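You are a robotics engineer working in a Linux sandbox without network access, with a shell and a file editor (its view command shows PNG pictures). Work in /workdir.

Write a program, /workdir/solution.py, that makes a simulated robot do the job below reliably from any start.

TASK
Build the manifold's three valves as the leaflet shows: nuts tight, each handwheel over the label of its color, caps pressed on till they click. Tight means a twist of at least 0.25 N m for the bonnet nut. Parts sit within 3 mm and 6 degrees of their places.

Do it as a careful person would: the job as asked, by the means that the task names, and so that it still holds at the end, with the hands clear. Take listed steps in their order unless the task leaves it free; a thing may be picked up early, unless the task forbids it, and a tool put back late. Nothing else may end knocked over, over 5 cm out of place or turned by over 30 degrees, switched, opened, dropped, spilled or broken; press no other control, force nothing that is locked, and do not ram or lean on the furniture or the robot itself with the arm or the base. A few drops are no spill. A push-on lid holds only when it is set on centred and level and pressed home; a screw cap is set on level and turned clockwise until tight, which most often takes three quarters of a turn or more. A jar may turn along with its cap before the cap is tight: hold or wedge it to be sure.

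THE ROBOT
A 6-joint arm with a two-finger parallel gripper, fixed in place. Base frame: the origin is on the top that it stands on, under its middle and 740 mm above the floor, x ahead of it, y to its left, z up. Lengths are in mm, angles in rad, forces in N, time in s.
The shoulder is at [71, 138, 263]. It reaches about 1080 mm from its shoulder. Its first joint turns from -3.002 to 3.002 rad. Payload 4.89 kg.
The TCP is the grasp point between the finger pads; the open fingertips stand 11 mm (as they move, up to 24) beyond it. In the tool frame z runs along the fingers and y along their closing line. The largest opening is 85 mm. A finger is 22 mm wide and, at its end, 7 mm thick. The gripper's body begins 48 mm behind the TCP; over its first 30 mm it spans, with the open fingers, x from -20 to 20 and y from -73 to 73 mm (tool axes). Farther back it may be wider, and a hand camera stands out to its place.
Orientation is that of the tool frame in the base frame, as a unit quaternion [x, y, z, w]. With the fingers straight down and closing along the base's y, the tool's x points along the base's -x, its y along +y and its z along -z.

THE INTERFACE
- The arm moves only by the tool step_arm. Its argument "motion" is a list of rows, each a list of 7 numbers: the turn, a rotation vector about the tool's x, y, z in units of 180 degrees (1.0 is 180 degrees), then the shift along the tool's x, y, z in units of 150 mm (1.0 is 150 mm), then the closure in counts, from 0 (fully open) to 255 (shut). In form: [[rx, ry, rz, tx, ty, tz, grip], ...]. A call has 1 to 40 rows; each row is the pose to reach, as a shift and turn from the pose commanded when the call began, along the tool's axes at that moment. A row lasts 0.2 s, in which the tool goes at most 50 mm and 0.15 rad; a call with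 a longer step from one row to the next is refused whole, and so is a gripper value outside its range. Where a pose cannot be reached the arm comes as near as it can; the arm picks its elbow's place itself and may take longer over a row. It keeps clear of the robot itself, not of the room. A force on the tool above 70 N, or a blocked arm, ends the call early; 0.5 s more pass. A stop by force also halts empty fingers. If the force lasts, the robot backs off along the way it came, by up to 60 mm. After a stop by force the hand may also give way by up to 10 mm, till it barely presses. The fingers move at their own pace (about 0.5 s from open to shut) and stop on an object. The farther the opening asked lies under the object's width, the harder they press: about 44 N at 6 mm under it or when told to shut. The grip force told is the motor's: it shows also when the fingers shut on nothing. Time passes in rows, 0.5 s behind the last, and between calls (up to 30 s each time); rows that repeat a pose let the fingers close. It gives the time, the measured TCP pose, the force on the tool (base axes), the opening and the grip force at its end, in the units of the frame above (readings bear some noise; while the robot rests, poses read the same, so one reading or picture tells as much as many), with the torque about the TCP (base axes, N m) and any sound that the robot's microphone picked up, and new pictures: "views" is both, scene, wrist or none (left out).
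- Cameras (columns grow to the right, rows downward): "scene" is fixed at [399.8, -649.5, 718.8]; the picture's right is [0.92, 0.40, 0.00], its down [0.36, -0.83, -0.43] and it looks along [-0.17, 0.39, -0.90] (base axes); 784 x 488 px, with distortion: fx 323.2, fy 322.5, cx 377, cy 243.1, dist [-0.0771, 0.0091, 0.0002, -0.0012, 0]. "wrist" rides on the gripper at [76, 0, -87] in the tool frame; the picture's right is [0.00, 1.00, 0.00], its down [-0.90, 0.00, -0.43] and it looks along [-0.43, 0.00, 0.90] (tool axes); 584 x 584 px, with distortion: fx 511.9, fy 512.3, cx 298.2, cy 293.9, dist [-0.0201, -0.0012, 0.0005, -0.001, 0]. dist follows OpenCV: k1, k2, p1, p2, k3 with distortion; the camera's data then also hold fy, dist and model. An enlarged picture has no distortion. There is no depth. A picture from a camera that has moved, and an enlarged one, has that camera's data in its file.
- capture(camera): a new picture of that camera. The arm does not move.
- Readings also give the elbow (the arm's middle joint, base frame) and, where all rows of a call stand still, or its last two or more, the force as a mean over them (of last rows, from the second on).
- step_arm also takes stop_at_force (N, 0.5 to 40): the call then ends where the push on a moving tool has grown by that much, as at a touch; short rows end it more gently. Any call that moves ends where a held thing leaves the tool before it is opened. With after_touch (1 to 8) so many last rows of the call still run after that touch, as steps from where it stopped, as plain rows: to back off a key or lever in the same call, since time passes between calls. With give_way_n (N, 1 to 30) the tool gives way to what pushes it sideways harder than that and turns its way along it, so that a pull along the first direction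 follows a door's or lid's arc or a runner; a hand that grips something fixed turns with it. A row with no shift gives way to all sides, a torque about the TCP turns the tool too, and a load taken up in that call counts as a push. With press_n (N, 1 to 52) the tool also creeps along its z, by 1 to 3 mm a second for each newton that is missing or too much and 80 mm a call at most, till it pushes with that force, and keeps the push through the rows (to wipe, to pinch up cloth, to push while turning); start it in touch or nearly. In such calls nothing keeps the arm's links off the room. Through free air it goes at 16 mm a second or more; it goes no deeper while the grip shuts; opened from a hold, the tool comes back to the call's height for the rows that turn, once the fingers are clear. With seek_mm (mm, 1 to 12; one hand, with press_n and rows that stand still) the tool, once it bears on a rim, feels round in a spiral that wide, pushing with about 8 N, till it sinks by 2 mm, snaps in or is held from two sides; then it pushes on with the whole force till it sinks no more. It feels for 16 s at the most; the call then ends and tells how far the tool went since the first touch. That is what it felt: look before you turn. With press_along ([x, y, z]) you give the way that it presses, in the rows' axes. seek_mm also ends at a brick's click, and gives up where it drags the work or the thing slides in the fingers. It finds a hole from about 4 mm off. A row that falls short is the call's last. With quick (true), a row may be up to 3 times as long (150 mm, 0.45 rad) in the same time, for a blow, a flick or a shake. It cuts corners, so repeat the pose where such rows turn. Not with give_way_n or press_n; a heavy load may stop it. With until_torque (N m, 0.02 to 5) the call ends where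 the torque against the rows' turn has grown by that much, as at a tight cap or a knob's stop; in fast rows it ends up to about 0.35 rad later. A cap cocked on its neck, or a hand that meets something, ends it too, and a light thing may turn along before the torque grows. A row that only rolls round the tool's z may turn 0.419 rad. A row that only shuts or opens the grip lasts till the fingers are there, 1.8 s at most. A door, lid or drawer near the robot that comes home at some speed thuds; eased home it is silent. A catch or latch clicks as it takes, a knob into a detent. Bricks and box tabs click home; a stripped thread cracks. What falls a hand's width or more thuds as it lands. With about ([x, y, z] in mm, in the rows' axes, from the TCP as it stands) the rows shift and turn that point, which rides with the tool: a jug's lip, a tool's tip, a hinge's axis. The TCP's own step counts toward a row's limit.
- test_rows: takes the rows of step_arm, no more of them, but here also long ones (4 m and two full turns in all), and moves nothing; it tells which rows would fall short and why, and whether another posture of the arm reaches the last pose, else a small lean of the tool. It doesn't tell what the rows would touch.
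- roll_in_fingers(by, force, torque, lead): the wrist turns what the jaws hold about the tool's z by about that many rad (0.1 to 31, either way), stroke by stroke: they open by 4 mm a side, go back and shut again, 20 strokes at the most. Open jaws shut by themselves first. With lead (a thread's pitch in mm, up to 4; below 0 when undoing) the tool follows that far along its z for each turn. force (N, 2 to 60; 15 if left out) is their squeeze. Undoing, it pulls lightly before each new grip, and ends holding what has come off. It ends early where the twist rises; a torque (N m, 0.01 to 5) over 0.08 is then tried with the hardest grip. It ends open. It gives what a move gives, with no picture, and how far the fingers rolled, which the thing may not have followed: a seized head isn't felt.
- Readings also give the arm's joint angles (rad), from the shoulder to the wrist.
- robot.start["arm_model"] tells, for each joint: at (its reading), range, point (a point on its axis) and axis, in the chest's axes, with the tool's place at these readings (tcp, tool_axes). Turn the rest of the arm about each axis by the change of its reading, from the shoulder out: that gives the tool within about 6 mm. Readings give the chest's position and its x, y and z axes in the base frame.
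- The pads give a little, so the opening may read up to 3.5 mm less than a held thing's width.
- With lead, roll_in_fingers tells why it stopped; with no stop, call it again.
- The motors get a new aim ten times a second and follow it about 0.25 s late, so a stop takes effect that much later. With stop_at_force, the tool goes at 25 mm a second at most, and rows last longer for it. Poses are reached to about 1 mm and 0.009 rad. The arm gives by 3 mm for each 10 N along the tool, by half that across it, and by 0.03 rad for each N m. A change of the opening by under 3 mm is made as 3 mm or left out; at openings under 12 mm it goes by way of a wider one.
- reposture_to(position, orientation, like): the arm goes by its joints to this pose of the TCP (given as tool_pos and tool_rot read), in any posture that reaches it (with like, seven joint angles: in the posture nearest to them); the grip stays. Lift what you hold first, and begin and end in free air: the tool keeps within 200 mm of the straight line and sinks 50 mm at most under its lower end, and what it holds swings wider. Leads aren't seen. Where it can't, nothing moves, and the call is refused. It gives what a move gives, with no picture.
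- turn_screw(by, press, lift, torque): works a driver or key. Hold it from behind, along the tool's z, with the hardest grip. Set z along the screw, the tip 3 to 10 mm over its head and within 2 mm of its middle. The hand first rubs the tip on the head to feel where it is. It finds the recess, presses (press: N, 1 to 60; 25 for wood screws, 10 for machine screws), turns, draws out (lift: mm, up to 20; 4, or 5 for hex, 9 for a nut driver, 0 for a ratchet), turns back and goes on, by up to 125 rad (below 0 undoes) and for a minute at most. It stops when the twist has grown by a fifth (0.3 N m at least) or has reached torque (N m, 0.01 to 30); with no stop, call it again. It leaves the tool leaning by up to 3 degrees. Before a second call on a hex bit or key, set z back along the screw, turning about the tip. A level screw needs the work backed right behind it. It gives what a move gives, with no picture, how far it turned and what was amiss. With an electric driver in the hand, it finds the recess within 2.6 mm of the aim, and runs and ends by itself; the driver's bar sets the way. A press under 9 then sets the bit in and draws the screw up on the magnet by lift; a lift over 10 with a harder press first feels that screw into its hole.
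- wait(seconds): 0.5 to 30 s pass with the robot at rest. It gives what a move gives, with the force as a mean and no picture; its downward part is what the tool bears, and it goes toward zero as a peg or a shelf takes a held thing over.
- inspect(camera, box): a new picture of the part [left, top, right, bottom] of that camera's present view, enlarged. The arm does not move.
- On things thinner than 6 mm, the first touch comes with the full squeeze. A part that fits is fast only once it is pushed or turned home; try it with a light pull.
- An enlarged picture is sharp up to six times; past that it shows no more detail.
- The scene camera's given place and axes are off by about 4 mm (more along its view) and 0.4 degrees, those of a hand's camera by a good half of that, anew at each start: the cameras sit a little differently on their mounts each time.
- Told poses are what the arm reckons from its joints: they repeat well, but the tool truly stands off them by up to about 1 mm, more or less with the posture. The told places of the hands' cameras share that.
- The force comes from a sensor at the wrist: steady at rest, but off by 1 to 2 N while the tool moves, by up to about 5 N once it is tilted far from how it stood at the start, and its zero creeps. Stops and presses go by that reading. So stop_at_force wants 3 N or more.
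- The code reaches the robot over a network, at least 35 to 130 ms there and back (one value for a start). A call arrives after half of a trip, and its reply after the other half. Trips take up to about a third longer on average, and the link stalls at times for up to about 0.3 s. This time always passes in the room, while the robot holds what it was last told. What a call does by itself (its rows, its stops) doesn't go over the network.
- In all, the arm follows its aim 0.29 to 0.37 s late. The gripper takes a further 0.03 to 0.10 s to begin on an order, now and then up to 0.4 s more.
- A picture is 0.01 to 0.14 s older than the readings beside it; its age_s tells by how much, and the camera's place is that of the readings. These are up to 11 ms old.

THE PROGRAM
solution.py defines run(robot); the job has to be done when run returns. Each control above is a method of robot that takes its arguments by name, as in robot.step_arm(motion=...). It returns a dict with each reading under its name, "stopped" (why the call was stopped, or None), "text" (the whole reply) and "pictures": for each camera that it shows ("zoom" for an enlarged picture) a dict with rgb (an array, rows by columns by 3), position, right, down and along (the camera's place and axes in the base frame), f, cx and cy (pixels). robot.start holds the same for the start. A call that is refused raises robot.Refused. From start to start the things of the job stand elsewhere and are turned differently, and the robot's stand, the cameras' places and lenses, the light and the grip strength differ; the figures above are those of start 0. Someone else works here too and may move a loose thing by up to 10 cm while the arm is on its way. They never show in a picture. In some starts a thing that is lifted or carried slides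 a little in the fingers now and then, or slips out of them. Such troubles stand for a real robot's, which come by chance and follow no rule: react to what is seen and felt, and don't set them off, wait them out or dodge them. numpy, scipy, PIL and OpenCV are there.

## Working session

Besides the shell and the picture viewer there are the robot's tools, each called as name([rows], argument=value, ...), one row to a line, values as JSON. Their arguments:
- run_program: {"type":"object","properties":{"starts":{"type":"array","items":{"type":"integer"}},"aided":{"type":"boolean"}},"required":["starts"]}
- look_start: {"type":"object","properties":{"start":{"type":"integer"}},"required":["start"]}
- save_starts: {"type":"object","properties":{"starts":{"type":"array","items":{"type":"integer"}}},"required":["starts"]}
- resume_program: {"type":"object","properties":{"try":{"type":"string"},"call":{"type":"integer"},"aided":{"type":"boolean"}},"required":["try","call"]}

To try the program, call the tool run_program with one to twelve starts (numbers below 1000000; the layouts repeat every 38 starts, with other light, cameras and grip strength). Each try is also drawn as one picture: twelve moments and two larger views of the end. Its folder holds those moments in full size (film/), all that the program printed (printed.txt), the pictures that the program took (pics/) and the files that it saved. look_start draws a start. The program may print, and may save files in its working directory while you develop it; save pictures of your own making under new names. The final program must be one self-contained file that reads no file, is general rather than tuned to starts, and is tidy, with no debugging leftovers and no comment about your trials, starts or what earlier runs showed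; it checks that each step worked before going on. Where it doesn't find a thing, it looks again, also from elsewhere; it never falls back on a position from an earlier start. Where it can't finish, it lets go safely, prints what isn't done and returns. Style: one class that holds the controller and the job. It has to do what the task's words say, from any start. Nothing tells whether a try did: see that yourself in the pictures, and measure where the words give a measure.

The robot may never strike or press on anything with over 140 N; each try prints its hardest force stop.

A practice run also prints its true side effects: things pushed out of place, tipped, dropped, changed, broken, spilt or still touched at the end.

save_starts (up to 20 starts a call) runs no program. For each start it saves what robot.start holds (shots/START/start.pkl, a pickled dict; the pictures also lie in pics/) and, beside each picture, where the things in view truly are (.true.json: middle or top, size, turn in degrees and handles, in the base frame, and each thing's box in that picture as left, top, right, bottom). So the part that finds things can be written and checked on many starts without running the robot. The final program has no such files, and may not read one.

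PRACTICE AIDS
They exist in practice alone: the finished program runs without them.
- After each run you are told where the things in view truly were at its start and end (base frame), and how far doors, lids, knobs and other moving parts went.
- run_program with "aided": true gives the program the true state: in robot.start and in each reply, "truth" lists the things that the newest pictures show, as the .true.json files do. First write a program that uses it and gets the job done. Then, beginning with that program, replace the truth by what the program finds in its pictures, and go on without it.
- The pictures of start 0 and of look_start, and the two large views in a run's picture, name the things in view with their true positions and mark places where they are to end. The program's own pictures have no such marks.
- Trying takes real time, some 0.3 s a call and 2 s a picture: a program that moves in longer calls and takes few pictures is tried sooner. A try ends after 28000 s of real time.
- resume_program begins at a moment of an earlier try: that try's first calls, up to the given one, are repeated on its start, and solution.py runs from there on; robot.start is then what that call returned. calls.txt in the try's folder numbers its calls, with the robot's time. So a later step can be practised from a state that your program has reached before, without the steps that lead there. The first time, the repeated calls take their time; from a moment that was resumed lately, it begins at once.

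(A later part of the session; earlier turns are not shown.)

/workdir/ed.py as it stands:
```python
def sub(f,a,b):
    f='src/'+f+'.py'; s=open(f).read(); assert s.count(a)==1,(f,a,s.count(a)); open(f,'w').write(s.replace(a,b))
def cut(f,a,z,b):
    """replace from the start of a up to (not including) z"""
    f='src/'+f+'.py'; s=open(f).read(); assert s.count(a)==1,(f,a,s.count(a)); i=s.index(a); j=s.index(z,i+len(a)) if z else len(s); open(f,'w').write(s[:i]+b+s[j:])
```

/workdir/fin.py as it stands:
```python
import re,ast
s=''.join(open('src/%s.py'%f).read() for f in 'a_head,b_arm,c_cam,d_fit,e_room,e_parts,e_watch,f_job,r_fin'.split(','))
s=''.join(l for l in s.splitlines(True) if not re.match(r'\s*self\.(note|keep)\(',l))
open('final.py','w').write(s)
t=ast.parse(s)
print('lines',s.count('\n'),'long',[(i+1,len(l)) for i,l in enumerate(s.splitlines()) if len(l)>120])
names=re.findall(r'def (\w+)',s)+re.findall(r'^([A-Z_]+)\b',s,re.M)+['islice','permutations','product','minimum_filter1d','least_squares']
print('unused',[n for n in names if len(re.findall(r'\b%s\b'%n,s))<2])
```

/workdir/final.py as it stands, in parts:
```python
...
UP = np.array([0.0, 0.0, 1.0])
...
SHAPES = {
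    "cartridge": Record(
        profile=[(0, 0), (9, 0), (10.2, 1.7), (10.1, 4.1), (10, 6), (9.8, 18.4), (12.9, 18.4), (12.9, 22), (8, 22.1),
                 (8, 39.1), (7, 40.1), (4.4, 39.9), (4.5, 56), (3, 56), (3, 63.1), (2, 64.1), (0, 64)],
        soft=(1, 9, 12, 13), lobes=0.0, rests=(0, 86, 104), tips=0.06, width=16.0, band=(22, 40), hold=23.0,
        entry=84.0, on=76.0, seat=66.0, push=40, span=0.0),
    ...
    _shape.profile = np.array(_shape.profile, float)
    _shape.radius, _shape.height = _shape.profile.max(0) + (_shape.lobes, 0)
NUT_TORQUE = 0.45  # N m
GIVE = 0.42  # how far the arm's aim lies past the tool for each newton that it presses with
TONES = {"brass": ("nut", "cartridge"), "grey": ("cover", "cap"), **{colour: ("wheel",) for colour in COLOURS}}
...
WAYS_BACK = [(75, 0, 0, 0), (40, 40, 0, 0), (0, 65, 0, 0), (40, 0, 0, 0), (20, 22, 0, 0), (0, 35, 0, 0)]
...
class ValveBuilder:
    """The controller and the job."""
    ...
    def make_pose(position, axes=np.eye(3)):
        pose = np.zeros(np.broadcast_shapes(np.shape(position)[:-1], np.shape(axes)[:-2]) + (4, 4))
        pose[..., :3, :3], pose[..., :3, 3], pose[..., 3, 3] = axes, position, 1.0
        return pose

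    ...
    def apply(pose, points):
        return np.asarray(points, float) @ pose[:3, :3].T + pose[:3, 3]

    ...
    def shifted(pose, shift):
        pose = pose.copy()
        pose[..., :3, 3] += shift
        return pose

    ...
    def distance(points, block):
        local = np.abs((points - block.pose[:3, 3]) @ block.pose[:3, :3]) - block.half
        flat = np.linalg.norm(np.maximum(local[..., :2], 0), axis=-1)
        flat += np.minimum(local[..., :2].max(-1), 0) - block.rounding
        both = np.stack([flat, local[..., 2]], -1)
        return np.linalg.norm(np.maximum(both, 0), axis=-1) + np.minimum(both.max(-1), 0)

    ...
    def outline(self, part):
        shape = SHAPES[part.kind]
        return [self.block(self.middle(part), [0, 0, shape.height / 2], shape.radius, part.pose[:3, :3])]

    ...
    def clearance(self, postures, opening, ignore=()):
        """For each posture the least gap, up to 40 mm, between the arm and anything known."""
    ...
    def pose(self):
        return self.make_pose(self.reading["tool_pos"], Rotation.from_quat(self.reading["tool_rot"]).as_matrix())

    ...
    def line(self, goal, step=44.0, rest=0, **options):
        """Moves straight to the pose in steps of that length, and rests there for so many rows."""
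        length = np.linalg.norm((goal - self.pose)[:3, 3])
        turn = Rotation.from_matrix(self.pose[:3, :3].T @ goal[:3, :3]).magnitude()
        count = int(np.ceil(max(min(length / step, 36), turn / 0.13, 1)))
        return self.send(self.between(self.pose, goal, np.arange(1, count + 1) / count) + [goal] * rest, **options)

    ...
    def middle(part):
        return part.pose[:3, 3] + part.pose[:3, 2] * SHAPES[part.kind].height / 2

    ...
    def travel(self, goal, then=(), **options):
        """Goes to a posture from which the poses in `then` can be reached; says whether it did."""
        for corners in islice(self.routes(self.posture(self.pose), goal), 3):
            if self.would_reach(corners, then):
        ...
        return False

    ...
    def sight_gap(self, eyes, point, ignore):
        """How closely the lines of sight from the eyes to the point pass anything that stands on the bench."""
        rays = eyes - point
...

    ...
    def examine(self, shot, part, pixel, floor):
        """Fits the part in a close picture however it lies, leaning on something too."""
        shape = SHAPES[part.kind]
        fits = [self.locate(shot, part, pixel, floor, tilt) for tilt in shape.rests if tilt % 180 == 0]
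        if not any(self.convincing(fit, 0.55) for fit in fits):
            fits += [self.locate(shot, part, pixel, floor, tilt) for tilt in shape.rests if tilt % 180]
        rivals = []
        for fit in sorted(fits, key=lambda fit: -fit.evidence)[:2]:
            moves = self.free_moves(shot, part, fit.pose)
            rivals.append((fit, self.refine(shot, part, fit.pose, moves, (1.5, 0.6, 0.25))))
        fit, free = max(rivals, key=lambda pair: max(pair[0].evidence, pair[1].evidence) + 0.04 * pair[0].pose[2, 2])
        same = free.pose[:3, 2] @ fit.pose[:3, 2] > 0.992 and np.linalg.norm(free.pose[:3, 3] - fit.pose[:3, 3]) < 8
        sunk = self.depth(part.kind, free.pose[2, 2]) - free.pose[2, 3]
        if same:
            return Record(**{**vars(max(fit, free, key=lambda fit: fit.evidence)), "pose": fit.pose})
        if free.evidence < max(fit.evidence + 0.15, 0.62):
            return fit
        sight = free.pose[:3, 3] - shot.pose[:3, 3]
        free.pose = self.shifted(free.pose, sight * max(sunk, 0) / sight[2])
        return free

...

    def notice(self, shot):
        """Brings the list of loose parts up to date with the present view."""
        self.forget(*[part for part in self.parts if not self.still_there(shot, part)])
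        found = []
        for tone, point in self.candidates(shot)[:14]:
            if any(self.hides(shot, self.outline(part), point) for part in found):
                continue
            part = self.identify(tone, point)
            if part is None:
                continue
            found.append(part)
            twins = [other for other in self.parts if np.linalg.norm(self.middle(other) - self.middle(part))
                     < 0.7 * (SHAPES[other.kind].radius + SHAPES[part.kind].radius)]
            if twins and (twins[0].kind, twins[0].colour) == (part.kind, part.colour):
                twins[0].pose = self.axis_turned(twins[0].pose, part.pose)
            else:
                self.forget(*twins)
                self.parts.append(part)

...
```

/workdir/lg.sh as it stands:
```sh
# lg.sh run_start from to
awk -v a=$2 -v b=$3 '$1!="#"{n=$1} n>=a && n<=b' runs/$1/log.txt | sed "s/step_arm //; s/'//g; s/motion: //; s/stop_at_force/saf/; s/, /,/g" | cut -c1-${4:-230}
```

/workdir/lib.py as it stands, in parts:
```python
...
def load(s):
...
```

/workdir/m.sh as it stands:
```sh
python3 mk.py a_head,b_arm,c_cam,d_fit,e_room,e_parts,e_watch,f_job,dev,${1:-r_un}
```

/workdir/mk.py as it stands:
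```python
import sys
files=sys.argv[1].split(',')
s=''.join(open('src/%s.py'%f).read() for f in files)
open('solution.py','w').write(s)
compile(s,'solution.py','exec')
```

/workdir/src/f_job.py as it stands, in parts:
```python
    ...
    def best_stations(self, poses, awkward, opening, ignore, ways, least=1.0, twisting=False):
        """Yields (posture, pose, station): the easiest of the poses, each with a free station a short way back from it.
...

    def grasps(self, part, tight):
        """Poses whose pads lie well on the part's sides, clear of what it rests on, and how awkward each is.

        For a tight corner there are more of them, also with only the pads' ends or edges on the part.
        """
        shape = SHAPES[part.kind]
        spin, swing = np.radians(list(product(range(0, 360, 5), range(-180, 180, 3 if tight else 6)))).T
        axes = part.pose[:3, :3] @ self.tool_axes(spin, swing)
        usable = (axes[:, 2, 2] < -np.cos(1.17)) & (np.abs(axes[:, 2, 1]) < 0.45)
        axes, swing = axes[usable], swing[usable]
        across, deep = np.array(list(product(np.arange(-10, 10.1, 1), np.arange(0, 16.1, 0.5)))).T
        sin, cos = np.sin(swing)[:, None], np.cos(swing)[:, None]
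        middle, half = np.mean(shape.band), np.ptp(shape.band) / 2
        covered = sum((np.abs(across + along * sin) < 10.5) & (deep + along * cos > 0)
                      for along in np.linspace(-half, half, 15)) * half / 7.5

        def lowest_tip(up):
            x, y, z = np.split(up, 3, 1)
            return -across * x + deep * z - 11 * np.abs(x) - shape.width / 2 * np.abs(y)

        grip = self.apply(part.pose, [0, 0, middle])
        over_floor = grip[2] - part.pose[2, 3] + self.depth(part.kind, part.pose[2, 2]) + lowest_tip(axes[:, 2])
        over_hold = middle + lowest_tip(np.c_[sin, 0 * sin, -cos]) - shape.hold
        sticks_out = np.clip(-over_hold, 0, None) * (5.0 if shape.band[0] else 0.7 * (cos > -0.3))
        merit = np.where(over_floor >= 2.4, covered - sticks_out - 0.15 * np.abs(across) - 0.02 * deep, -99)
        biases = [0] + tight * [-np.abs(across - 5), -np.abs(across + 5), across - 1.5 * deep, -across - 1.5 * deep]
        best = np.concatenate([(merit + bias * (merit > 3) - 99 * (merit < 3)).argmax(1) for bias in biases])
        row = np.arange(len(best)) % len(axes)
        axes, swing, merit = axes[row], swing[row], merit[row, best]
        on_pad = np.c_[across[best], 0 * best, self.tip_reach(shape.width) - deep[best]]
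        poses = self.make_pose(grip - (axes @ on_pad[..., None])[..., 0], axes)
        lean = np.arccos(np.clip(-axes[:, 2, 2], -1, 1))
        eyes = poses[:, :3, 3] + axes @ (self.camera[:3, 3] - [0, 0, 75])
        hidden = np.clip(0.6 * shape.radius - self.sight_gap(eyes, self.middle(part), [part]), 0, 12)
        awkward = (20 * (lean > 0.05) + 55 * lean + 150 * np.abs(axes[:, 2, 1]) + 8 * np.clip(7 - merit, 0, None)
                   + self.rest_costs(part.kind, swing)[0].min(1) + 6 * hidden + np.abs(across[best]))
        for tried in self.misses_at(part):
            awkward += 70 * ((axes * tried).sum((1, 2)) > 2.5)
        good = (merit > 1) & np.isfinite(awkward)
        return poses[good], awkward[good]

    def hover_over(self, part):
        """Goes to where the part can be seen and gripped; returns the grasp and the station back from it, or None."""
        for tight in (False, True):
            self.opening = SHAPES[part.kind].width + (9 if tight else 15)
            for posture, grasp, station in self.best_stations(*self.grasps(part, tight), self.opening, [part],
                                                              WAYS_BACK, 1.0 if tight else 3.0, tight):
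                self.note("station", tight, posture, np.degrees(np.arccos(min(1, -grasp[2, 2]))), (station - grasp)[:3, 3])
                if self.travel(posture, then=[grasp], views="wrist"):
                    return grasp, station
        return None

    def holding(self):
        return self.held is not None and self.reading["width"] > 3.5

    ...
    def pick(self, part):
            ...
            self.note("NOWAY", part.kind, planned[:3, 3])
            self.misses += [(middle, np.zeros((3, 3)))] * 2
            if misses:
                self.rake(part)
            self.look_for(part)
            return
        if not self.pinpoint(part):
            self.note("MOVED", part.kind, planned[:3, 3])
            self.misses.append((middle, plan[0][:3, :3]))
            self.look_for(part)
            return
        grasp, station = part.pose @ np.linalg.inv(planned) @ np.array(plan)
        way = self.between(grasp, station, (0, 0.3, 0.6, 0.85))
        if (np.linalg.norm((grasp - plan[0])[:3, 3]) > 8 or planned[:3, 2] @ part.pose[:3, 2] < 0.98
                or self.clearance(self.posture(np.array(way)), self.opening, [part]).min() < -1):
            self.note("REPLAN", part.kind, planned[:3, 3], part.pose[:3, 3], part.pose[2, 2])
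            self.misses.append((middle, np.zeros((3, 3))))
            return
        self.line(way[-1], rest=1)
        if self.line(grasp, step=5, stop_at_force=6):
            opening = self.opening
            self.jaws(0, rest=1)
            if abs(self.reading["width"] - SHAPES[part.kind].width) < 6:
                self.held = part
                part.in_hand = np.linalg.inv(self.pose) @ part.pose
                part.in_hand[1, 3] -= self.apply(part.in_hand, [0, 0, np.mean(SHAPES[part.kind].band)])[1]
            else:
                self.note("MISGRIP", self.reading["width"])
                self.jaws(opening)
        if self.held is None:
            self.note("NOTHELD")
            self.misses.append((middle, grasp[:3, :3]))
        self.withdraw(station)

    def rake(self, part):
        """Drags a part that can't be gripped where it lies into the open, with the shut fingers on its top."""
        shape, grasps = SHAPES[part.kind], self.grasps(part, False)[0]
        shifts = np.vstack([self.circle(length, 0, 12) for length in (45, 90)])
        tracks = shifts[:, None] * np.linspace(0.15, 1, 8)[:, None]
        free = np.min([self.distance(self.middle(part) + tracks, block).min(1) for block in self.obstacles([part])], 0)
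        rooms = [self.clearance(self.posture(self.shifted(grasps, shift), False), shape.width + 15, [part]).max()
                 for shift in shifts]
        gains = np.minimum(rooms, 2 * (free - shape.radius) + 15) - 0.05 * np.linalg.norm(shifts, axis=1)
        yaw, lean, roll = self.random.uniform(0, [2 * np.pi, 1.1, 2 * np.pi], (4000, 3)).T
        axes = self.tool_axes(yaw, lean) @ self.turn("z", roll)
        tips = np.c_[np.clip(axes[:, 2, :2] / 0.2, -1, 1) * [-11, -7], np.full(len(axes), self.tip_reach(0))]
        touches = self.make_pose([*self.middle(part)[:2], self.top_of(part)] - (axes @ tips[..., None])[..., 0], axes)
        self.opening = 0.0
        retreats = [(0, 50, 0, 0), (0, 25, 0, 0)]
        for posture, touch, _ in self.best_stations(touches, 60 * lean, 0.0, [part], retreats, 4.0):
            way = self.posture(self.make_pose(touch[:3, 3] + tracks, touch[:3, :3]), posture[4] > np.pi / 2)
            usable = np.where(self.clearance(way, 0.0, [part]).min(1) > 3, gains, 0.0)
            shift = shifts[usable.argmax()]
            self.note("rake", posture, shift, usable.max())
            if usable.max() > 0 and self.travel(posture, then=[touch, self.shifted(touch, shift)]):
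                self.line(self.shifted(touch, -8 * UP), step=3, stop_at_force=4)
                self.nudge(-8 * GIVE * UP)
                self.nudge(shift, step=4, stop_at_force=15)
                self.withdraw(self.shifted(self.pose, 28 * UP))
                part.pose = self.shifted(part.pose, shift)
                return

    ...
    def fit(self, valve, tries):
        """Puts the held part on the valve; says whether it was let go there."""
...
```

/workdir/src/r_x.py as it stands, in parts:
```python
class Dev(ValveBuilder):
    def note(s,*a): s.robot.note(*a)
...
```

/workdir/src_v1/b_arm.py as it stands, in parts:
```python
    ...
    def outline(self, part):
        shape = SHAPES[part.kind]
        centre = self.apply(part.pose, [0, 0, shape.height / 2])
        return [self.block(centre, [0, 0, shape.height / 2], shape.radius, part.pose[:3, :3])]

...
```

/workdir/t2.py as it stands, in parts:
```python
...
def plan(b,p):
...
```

```bash
cd /workdir && cp final_v1.py solution.py; sh lg.sh 041_start29 130 170 150 | cut -c1-170; cat t15.py | head -40
```

```text
130 {1} 201.2 [423.9,-247.1,118.0] [0.1,0.0,-0.2] [0.0,0.02,0.01] 31.6 0.0 
131 {9} 203.8 [424.0,-247.1,178.0] [-0.4,0.2,-0.6] [-0.03,-0.05,0.0] 31.6 0.0 
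132 {4} 205.4 [425.4,-250.1,178.0] [-0.5,0.5,-0.4] [-0.07,-0.06,0.01] 0.0 33.5 
133 {2} 206.7 [425.9,-250.3,173.7] [-0.5,-0.1,-0.3] [0.01,-0.07,0.0] 0.0 33.8 
134 {7,saf: 5} 208.9 [425.1,-250.4,154.4] [0.0,-0.3,0.8] [0.0,-0.03,0.01] 0.0 33.9 stopped in row 7: the force on the tool changed by as much as was a
# height cartridge 0.3
135 {6} 210.9 [424.9,-250.2,178.3] [-0.4,-0.2,-0.7] [0.03,-0.05,-0.01] 0.0 33.6 
# pick cartridge [632.09,-402.83,18.18] -0.24
# NOWAY cartridge [632.09,-402.83,18.18]
# rake [-0.92,555.76,53.04,0.17,0.29,1.17] [90.0,0.0,0.0] 29.63
136 test_rows {12}  every row is in reach
137 {11} 216.0 [643.0,-427.6,105.5] [-0.2,0.2,-0.3] [-0.02,-0.05,-0.01] 0.0 33.6 
138 {20,saf: 4} 220.8 [642.7,-428.7,46.1] [0.2,-0.1,-0.7] [0.03,-0.01,0.0] 0.0 34.0 
139 {1} 221.9 [642.6,-428.7,45.5] [0.8,0.7,5.7] [0.07,-0.03,-0.03] 0.0 33.9 
140 {23,saf: 15} 227.3 [732.2,-429.1,42.2] [-0.4,0.0,-0.7] [0.02,-0.1,-0.01] 0.0 34.1 
141 {7} 229.5 [731.9,-429.2,70.1] [0.2,0.1,-1.4] [0.02,-0.04,-0.03] 0.0 34.3 
142 test_rows {7}  every row is in reach
143 {8,views: wrist} 232.3 [702.6,-439.7,309.3] [0.5,0.2,-1.6] [0.03,-0.03,-0.04] 0.0 33.5 
144 test_rows {20}  every row is in reach
145 {18} 237.3 [302.8,-233.3,342.2] [-0.9,-0.7,-0.2] [0.09,-0.07,-0.09] 0.0 33.1 
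146 {3,views: wrist} 238.7 [277.0,-213.1,356.0] [-1.3,0.1,0.6] [-0.06,-0.16,-0.08] 0.0 33.8 
147 test_rows {8}  every row is in reach
148 {9,views: wrist} 241.8 [126.9,-454.3,388.1] [-0.8,0.1,0.4] [-0.02,-0.09,-0.02] 0.0 33.7 
149 test_rows {11}  every row is in reach
150 {12,views: wrist} 245.7 [417.7,-405.4,390.3] [-0.5,-1.1,-0.1] [0.16,-0.07,-0.03] 0.0 33.7 
151 inspect {camera: wrist,box: [476,218,574,316]}  5.86 times; it has an f,cx and cy of its own
# examine cover [631.64,-419.59,23.9] 0.0 [0.12,0.65,0.0,0.23,0.17] [629.14,-419.43,30.49] -0.06
# examine cap [645.21,-422.38,9.05] 0.0 [0.31,0.99,0.23,0.51,0.56] [630.62,-420.1,38.8] -0.09
# identify cap [645.21,-422.38,9.05] 0.0 [0.31,0.99,0.23,0.51]
152 inspect {camera: wrist,box: [484,237,582,335]}  5.86 times; it has an f,cx and cy of its own
# examine nut [650.15,-428.0,19.2] 0.0 [0.18,0.53,0.07,0.18,0.36] [655.14,-436.77,4.66] -0.26
# examine cartridge [639.1,-401.47,18.18] -0.24 [0.45,0.92,0.0,0.69,0.7] [637.25,-400.99,22.45] -0.24
# identify cartridge [639.1,-401.47,18.18] -0.24 [0.46,0.91,0.0,0.7]
# pick cartridge [639.1,-401.47,18.18] -0.24
# NOWAY cartridge [639.1,-401.47,18.18]
# rake [-0.89,571.09,60.26,0.14,0.23,1.33] [90.0,0.0,0.0] 35.5
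153 test_rows {11}  every row is in reach
154 {11} 254.7 [649.1,-428.7,104.4] [0.0,0.1,-0.4] [0.0,-0.03,0.0] 0.0 33.3 
155 {20,saf: 4} 259.5 [649.4,-429.0,46.1] [0.1,0.3,-0.8] [-0.02,-0.03,-0.01] 0.0 33.9 
156 {1} 260.5 [649.7,-429.0,44.9] [0.7,0.2,4.0] [0.05,0.07,0.0] 0.0 34.3 
157 {23,saf: 15} 265.9 [738.9,-429.1,42.2] [0.1,-0.1,-0.9] [0.03,-0.02,0.0] 0.0 33.5 
158 {7} 268.1 [738.9,-429.2,70.8] [-0.1,-0.1,-1.3] [0.04,-0.06,-0.01] 0.0 33.8 
159 test_rows {6}  every row is in reach
160 {7,views: wrist} 270.7 [707.5,-437.3,309.0] [0.4,0.5,-1.1] [-0.04,-0.01,-0.05] 0.0 33.9 
161 test_rows {22}  every row is in reach
162 {18} 276.0 [362.5,-216.6,329.4] [-1.3,-0.2,0.2] [0.02,-0.13,-0.06] 0.0 33.7 
163 {5,views: wrist} 277.8 [302.1,-180.6,356.2] [-1.5,-0.1,0.8] [-0.05,-0.2,-0.06] 0.0 33.8 
164 test_rows {9}  every row is in reach
165 {10,views: wrist} 281.2 [127.2,-454.0,388.4] [-0.6,-0.2,-0.1] [0.04,-0.04,-0.02] 0.0 34.0 
166 test_rows {11}  every row is in reach
167 {12,views: wrist} 285.0 [418.1,-405.8,388.6] [-0.8,-0.6,-0.4] [0.12,-0.1,-0.05] 0.0 34.0 
168 inspect {camera: wrist,box: [473,221,571,319]}  5.86 times; it has an f,cx and cy of its own
# examine cover [630.32,-400.51,23.9] 0.0 [0.12,0.68,0.0,0.22,0.21] [618.5,-399.1,41.07] 0.08
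# examine cap [641.0,-422.39,9.05] 0.0 [0.3,1.0,0.23,0.51,0.81] [612.81,-414.58,69.93] 0.29
# identify cap [612.81,-414.58,69.93] 0.29 [0.67,0.98,0.0,0.81]
169 inspect {camera: wrist,box: [485,237,583,335]}  5.86 times; it has an f,cx and cy of its own
# examine nut [625.66,-438.55,19.2] 0.0 [0.16,0.62,0.04,0.22,0.21] [659.07,-449.86,-57.13] 0.0
# examine cartridge [632.5,-402.8,18.18] -0.24 [0.43,0.89,0.0,0.66,0.65] [631.66,-402.65,19.97] -0.27
# identify cartridge [632.5,-402.8,18.18] -0.24 [0.43,0.89,0.0,0.66]
# pick cartridge [632.5,-402.8,18.18] -0.24
# NOWAY cartridge [632.5,-402.8,18.18]
from t2 import *
def why(b,po,op,p):
    arm=b.links(po[None]); hand=b.hand_spheres(op,[p]); P=b.apply(arm.pose[0],hand[:,:3])
    A=[arm.wrist1+(arm.elbow-arm.wrist1)*x for x in(0,.15,.3,.5)]+[arm.wrist1+o*arm.across for o in(-25,45,90)]+[arm.wrist2+o*arm.link for o in(-30,0,30,60)]
    pts=np.vstack([P]+A); R=np.r_[hand[:,3],[45]*len(A)]; names=[str(h.round().astype(int).tolist()) for h in hand]+['fore']*4+['w1']*3+['w2']*4
    o=[]
    for bl in b.obstacles([p]):
        d=b.distance(pts,bl)-R+99*(bl is b.mast)*(np.arange(len(R))>=len(hand)); o.append((d.min(),names[d.argmin()],b.in_manifold_frame(bl.pose[:3,3]).round().astype(int).tolist()))
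    o.append((np.min((pts[:,2]-R)[R>10]),'floor',''))
    return ' '.join('%.0f %s %s'%x for x in sorted(o)[:2])+' mast %.0f reach %d'%(b.gap_to_mast(arm)[0],b.in_reach(po[None],arm)[0])
if __name__=='__main__':
  for s,kind,m in ((17,'cover',(251,247)),(15,'wheel',(284,300)),(12,'wheel',(278,259)),(21,'wheel',(303,235))):
    b=setup(s); p=min(b.parts,key=lambda p:np.linalg.norm(b.in_manifold_frame(p.pose[:3,3])[:2]-m))
    b.parts=[q for q in b.parts if q is p or list(SHAPES).index(q.kind)>list(SHAPES).index(kind)]
    poses,awk=b.grasps(p); op=SHAPES[kind].width+15
    po=b.posture(poses,False); g=b.clearance(po,op,[p]); i=np.argmax(g)
    print(s,po[i].round(2).tolist(),why(b,po[i],op,p))
    for a,u in ((40,0),(0,35),(20,22),(0,65)):
        q=b.posture(b.shifted(poses[i],u*UP-a*poses[i][:3,2]),False); print('    ',a,u,why(b,q,op,p))
```

```bash
cd /workdir && python3 - <<'EOF'
from ed import *
sub('a_head','''NUT_TORQUE = 0.45''','''# A cartridge that lies with its body in a corner can still be taken out by its foot.
SPARE_GRIPS = {"cartridge": [Record(width=23.0, band=(0, 18), hold=-20.0)]}
NUT_TORQUE = 0.45''')
sub('a_head','''    _shape.radius, _shape.height = _shape.profile.max(0) + (_shape.lobes, 0)
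''','''    _shape.radius, _shape.height = _shape.profile.max(0) + (_shape.lobes, 0)

''')
sub('f_job','def grasps(self, part, tight):','def grasps(self, part, grip, tight):')
s=open('src/f_job.py').read()
a=s.index('    def grasps('); z=s.index('    def hover_over')
g=s[a:z]
g=g.replace('grip = self.apply(part.pose','centre = self.apply(part.pose').replace('over_floor = grip[2]','over_floor = centre[2]').replace('self.make_pose(grip - ','self.make_pose(centre - ')
for k in('band','width','hold'): g=g.replace('shape.'+k,'grip.'+k)
g=g.replace('        shape = SHAPES[part.kind]\n','').replace('0.6 * shape.radius','0.6 * SHAPES[part.kind].radius')
g=g.replace('''        hidden = np.clip(0.6 * SHAPES[part.kind].radius - self.sight_gap(eyes, self.middle(part), [part]), 0, 12)
''','''        hidden = np.clip(0.6 * SHAPES[part.kind].radius - self.sight_gap(eyes, self.middle(part), [part]), 0, 12)
''')
open('src/f_job.py','w').write(s[:a]+g+s[z:])
cut('f_job','    def hover_over(self, part):','    def holding','''    def hover_over(self, part):
        """Goes to where the part can be seen and gripped; returns the grip, its pose and the station back from it."""
        grips = [SHAPES[part.kind]] + SPARE_GRIPS.get(part.kind, []) * int(part.pose[2, 2] < 0.7)
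        for grip, tight in product(grips, (False, True)):
            self.opening = grip.width + (9 if tight else 15)
            for posture, grasp, station in self.best_stations(*self.grasps(part, grip, tight), self.opening, [part],
                                                              WAYS_BACK, 1.0 if tight else 3.0, tight):
                self.note("station", tight, grip.width, posture, np.degrees(np.arccos(min(1, -grasp[2, 2]))), (station - grasp)[:3, 3])
                if self.travel(posture, then=[grasp], views="wrist"):
                    return Record(grip=grip, grasp=grasp, station=station)
        return None

''')
sub('f_job','plan[0][:3, :3]','plan.grasp[:3, :3]')
sub('f_job','np.array(plan)','np.array([plan.grasp, plan.station])')
sub('f_job','(grasp - plan[0])','(grasp - plan.grasp)')
sub('f_job','abs(self.reading["width"] - SHAPES[part.kind].width) < 6','abs(self.reading["width"] - plan.grip.width) < 6')
sub('f_job','np.mean(SHAPES[part.kind].band)','np.mean(plan.grip.band)')
sub('f_job','''        shape, grasps = SHAPES[part.kind], self.grasps(part, False)[0]
''','''        shape = SHAPES[part.kind]
        grasps = self.grasps(part, shape, False)[0]
''')
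sub('f_job','''        yaw, lean, roll = self.random.uniform(0, [2''','''        rolling = np.abs(shifts @ np.cross(UP, part.pose[:3, 2])) / np.linalg.norm(shifts, axis=1)
        gains *= 1 - 0.9 * rolling
        yaw, lean, roll = self.random.uniform(0, [2''')
sub('f_job','''                self.line(self.shifted(touch, -8 * UP), step=3, stop_at_force=4)
''','''                self.line(self.shifted(touch, -12 * UP), step=3, stop_at_force=4)
''')
sub('e_parts','''        if free.evidence < max(fit.evidence + 0.15, 0.62):
''','''        if free.evidence < max(fit.evidence + 0.15, 0.62) or -sunk > floor + 40:
''')
cut('e_watch','''            twins = [other for''','''            if twins and''','''            twins = [other for other in self.parts if self.overlap(part, other)]
''')
sub('e_watch','''    def notice(self, shot):
''','''    def overlap(self, part, other):
        """Whether two records lie so close that they must stand for one and the same thing."""
        apart = np.linalg.norm(self.middle(other) - self.middle(part))
        return (apart < 0.7 * (SHAPES[other.kind].radius + SHAPES[part.kind].radius)
                or self.distance(self.middle(other), self.outline(part)[0]) < 0)

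    def notice(self, shot):
''')
EOF
python3 fin.py; sed -n '/def grasps/,/def hover_over/p' final.py | head -42
cat > t27.py <<'EOF'
import pickle,numpy as np,time,final
from final import *
f=open('runs/041_start29/state.pkl','rb')
for k in range(3):
    i,st,ix=pickle.load(f)
    b=ValveBuilder.__new__(ValveBuilder); vars(b).update(st); p=b.parts[ix]; b.misses=[]
    b.parts=[q for q in b.parts if q.pose[2,3]<60]
    def tr(po,then=(),**k):
        print('  open',b.opening,'lean',np.degrees(np.arccos(-then[0][2,2])).round(),then[0][:3,3].round(),'gap',b.clearance(b.posture(then[0],po[4]>1.57)[None],b.opening,[p]).round(1)); return True
    b.travel=tr; t=time.time(); print(i,p.pose[:3,3].round(),p.pose[:3,2].round(2),b.hover_over(p) is not None,round(time.time()-t,1))
EOF
python3 t27.py
```

```text
lines 1732 long []
unused ['__init__']
    def grasps(self, part, grip, tight):
        """Poses whose pads lie well on the part's sides, clear of what it rests on, and how awkward each is.

        For a tight corner there are more of them, also with only the pads' ends or edges on the part.
        """
        spin, swing = np.radians(list(product(range(0, 360, 5), range(-180, 180, 3 if tight else 6)))).T
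        axes = part.pose[:3, :3] @ self.tool_axes(spin, swing)
        usable = (axes[:, 2, 2] < -np.cos(1.17)) & (np.abs(axes[:, 2, 1]) < 0.45)
        axes, swing = axes[usable], swing[usable]
        across, deep = np.array(list(product(np.arange(-10, 10.1, 1), np.arange(0, 16.1, 0.5)))).T
        sin, cos = np.sin(swing)[:, None], np.cos(swing)[:, None]
        middle, half = np.mean(grip.band), np.ptp(grip.band) / 2
        covered = sum((np.abs(across + along * sin) < 10.5) & (deep + along * cos > 0)
                      for along in np.linspace(-half, half, 15)) * half / 7.5

        def lowest_tip(up):
            x, y, z = np.split(up, 3, 1)
            return -across * x + deep * z - 11 * np.abs(x) - grip.width / 2 * np.abs(y)

        centre = self.apply(part.pose, [0, 0, middle])
        over_floor = centre[2] - part.pose[2, 3] + self.depth(part.kind, part.pose[2, 2]) + lowest_tip(axes[:, 2])
        over_hold = middle + lowest_tip(np.c_[sin, 0 * sin, -cos]) - grip.hold
        sticks_out = np.clip(-over_hold, 0, None) * (5.0 if grip.band[0] else 0.7 * (cos > -0.3))
        merit = np.where(over_floor >= 2.4, covered - sticks_out - 0.15 * np.abs(across) - 0.02 * deep, -99)
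        biases = [0] + tight * [-np.abs(across - 5), -np.abs(across + 5), across - 1.5 * deep, -across - 1.5 * deep]
        best = np.concatenate([(merit + bias * (merit > 3) - 99 * (merit < 3)).argmax(1) for bias in biases])
        row = np.arange(len(best)) % len(axes)
        axes, swing, merit = axes[row], swing[row], merit[row, best]
        on_pad = np.c_[across[best], 0 * best, self.tip_reach(grip.width) - deep[best]]
        poses = self.make_pose(centre - (axes @ on_pad[..., None])[..., 0], axes)
        lean = np.arccos(np.clip(-axes[:, 2, 2], -1, 1))
        eyes = poses[:, :3, 3] + axes @ (self.camera[:3, 3] - [0, 0, 75])
        hidden = np.clip(0.6 * SHAPES[part.kind].radius - self.sight_gap(eyes, self.middle(part), [part]), 0, 12)
        awkward = (20 * (lean > 0.05) + 55 * lean + 150 * np.abs(axes[:, 2, 1]) + 8 * np.clip(7 - merit, 0, None)
                   + self.rest_costs(part.kind, swing)[0].min(1) + 6 * hidden + np.abs(across[best]))
        for tried in self.misses_at(part):
            awkward += 70 * ((axes * tried).sum((1, 2)) > 2.5)
        good = (merit > 1) & np.isfinite(awkward)
        return poses[good], awkward[good]

    def hover_over(self, part):
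  open 38.0 lean 15.0 [ 640. -411.   37.] gap [3.3]
135 [ 632. -403.   18.] [ 0.24 -0.94 -0.24] True 1.3
  open 38.0 lean 2.0 [ 641. -411.   38.] gap [3.9]
152 [ 639. -401.   18.] [ 0.16 -0.96 -0.24] True 1.4
  open 38.0 lean 15.0 [ 640. -410.   37.] gap [3.3]
169 [ 633. -403.   18.] [ 0.24 -0.94 -0.24] True 1.3
```

```bash
cd /workdir && sh m.sh && rm -rf src_v8 && cp -r src src_v8
```

```text
(no output)
```

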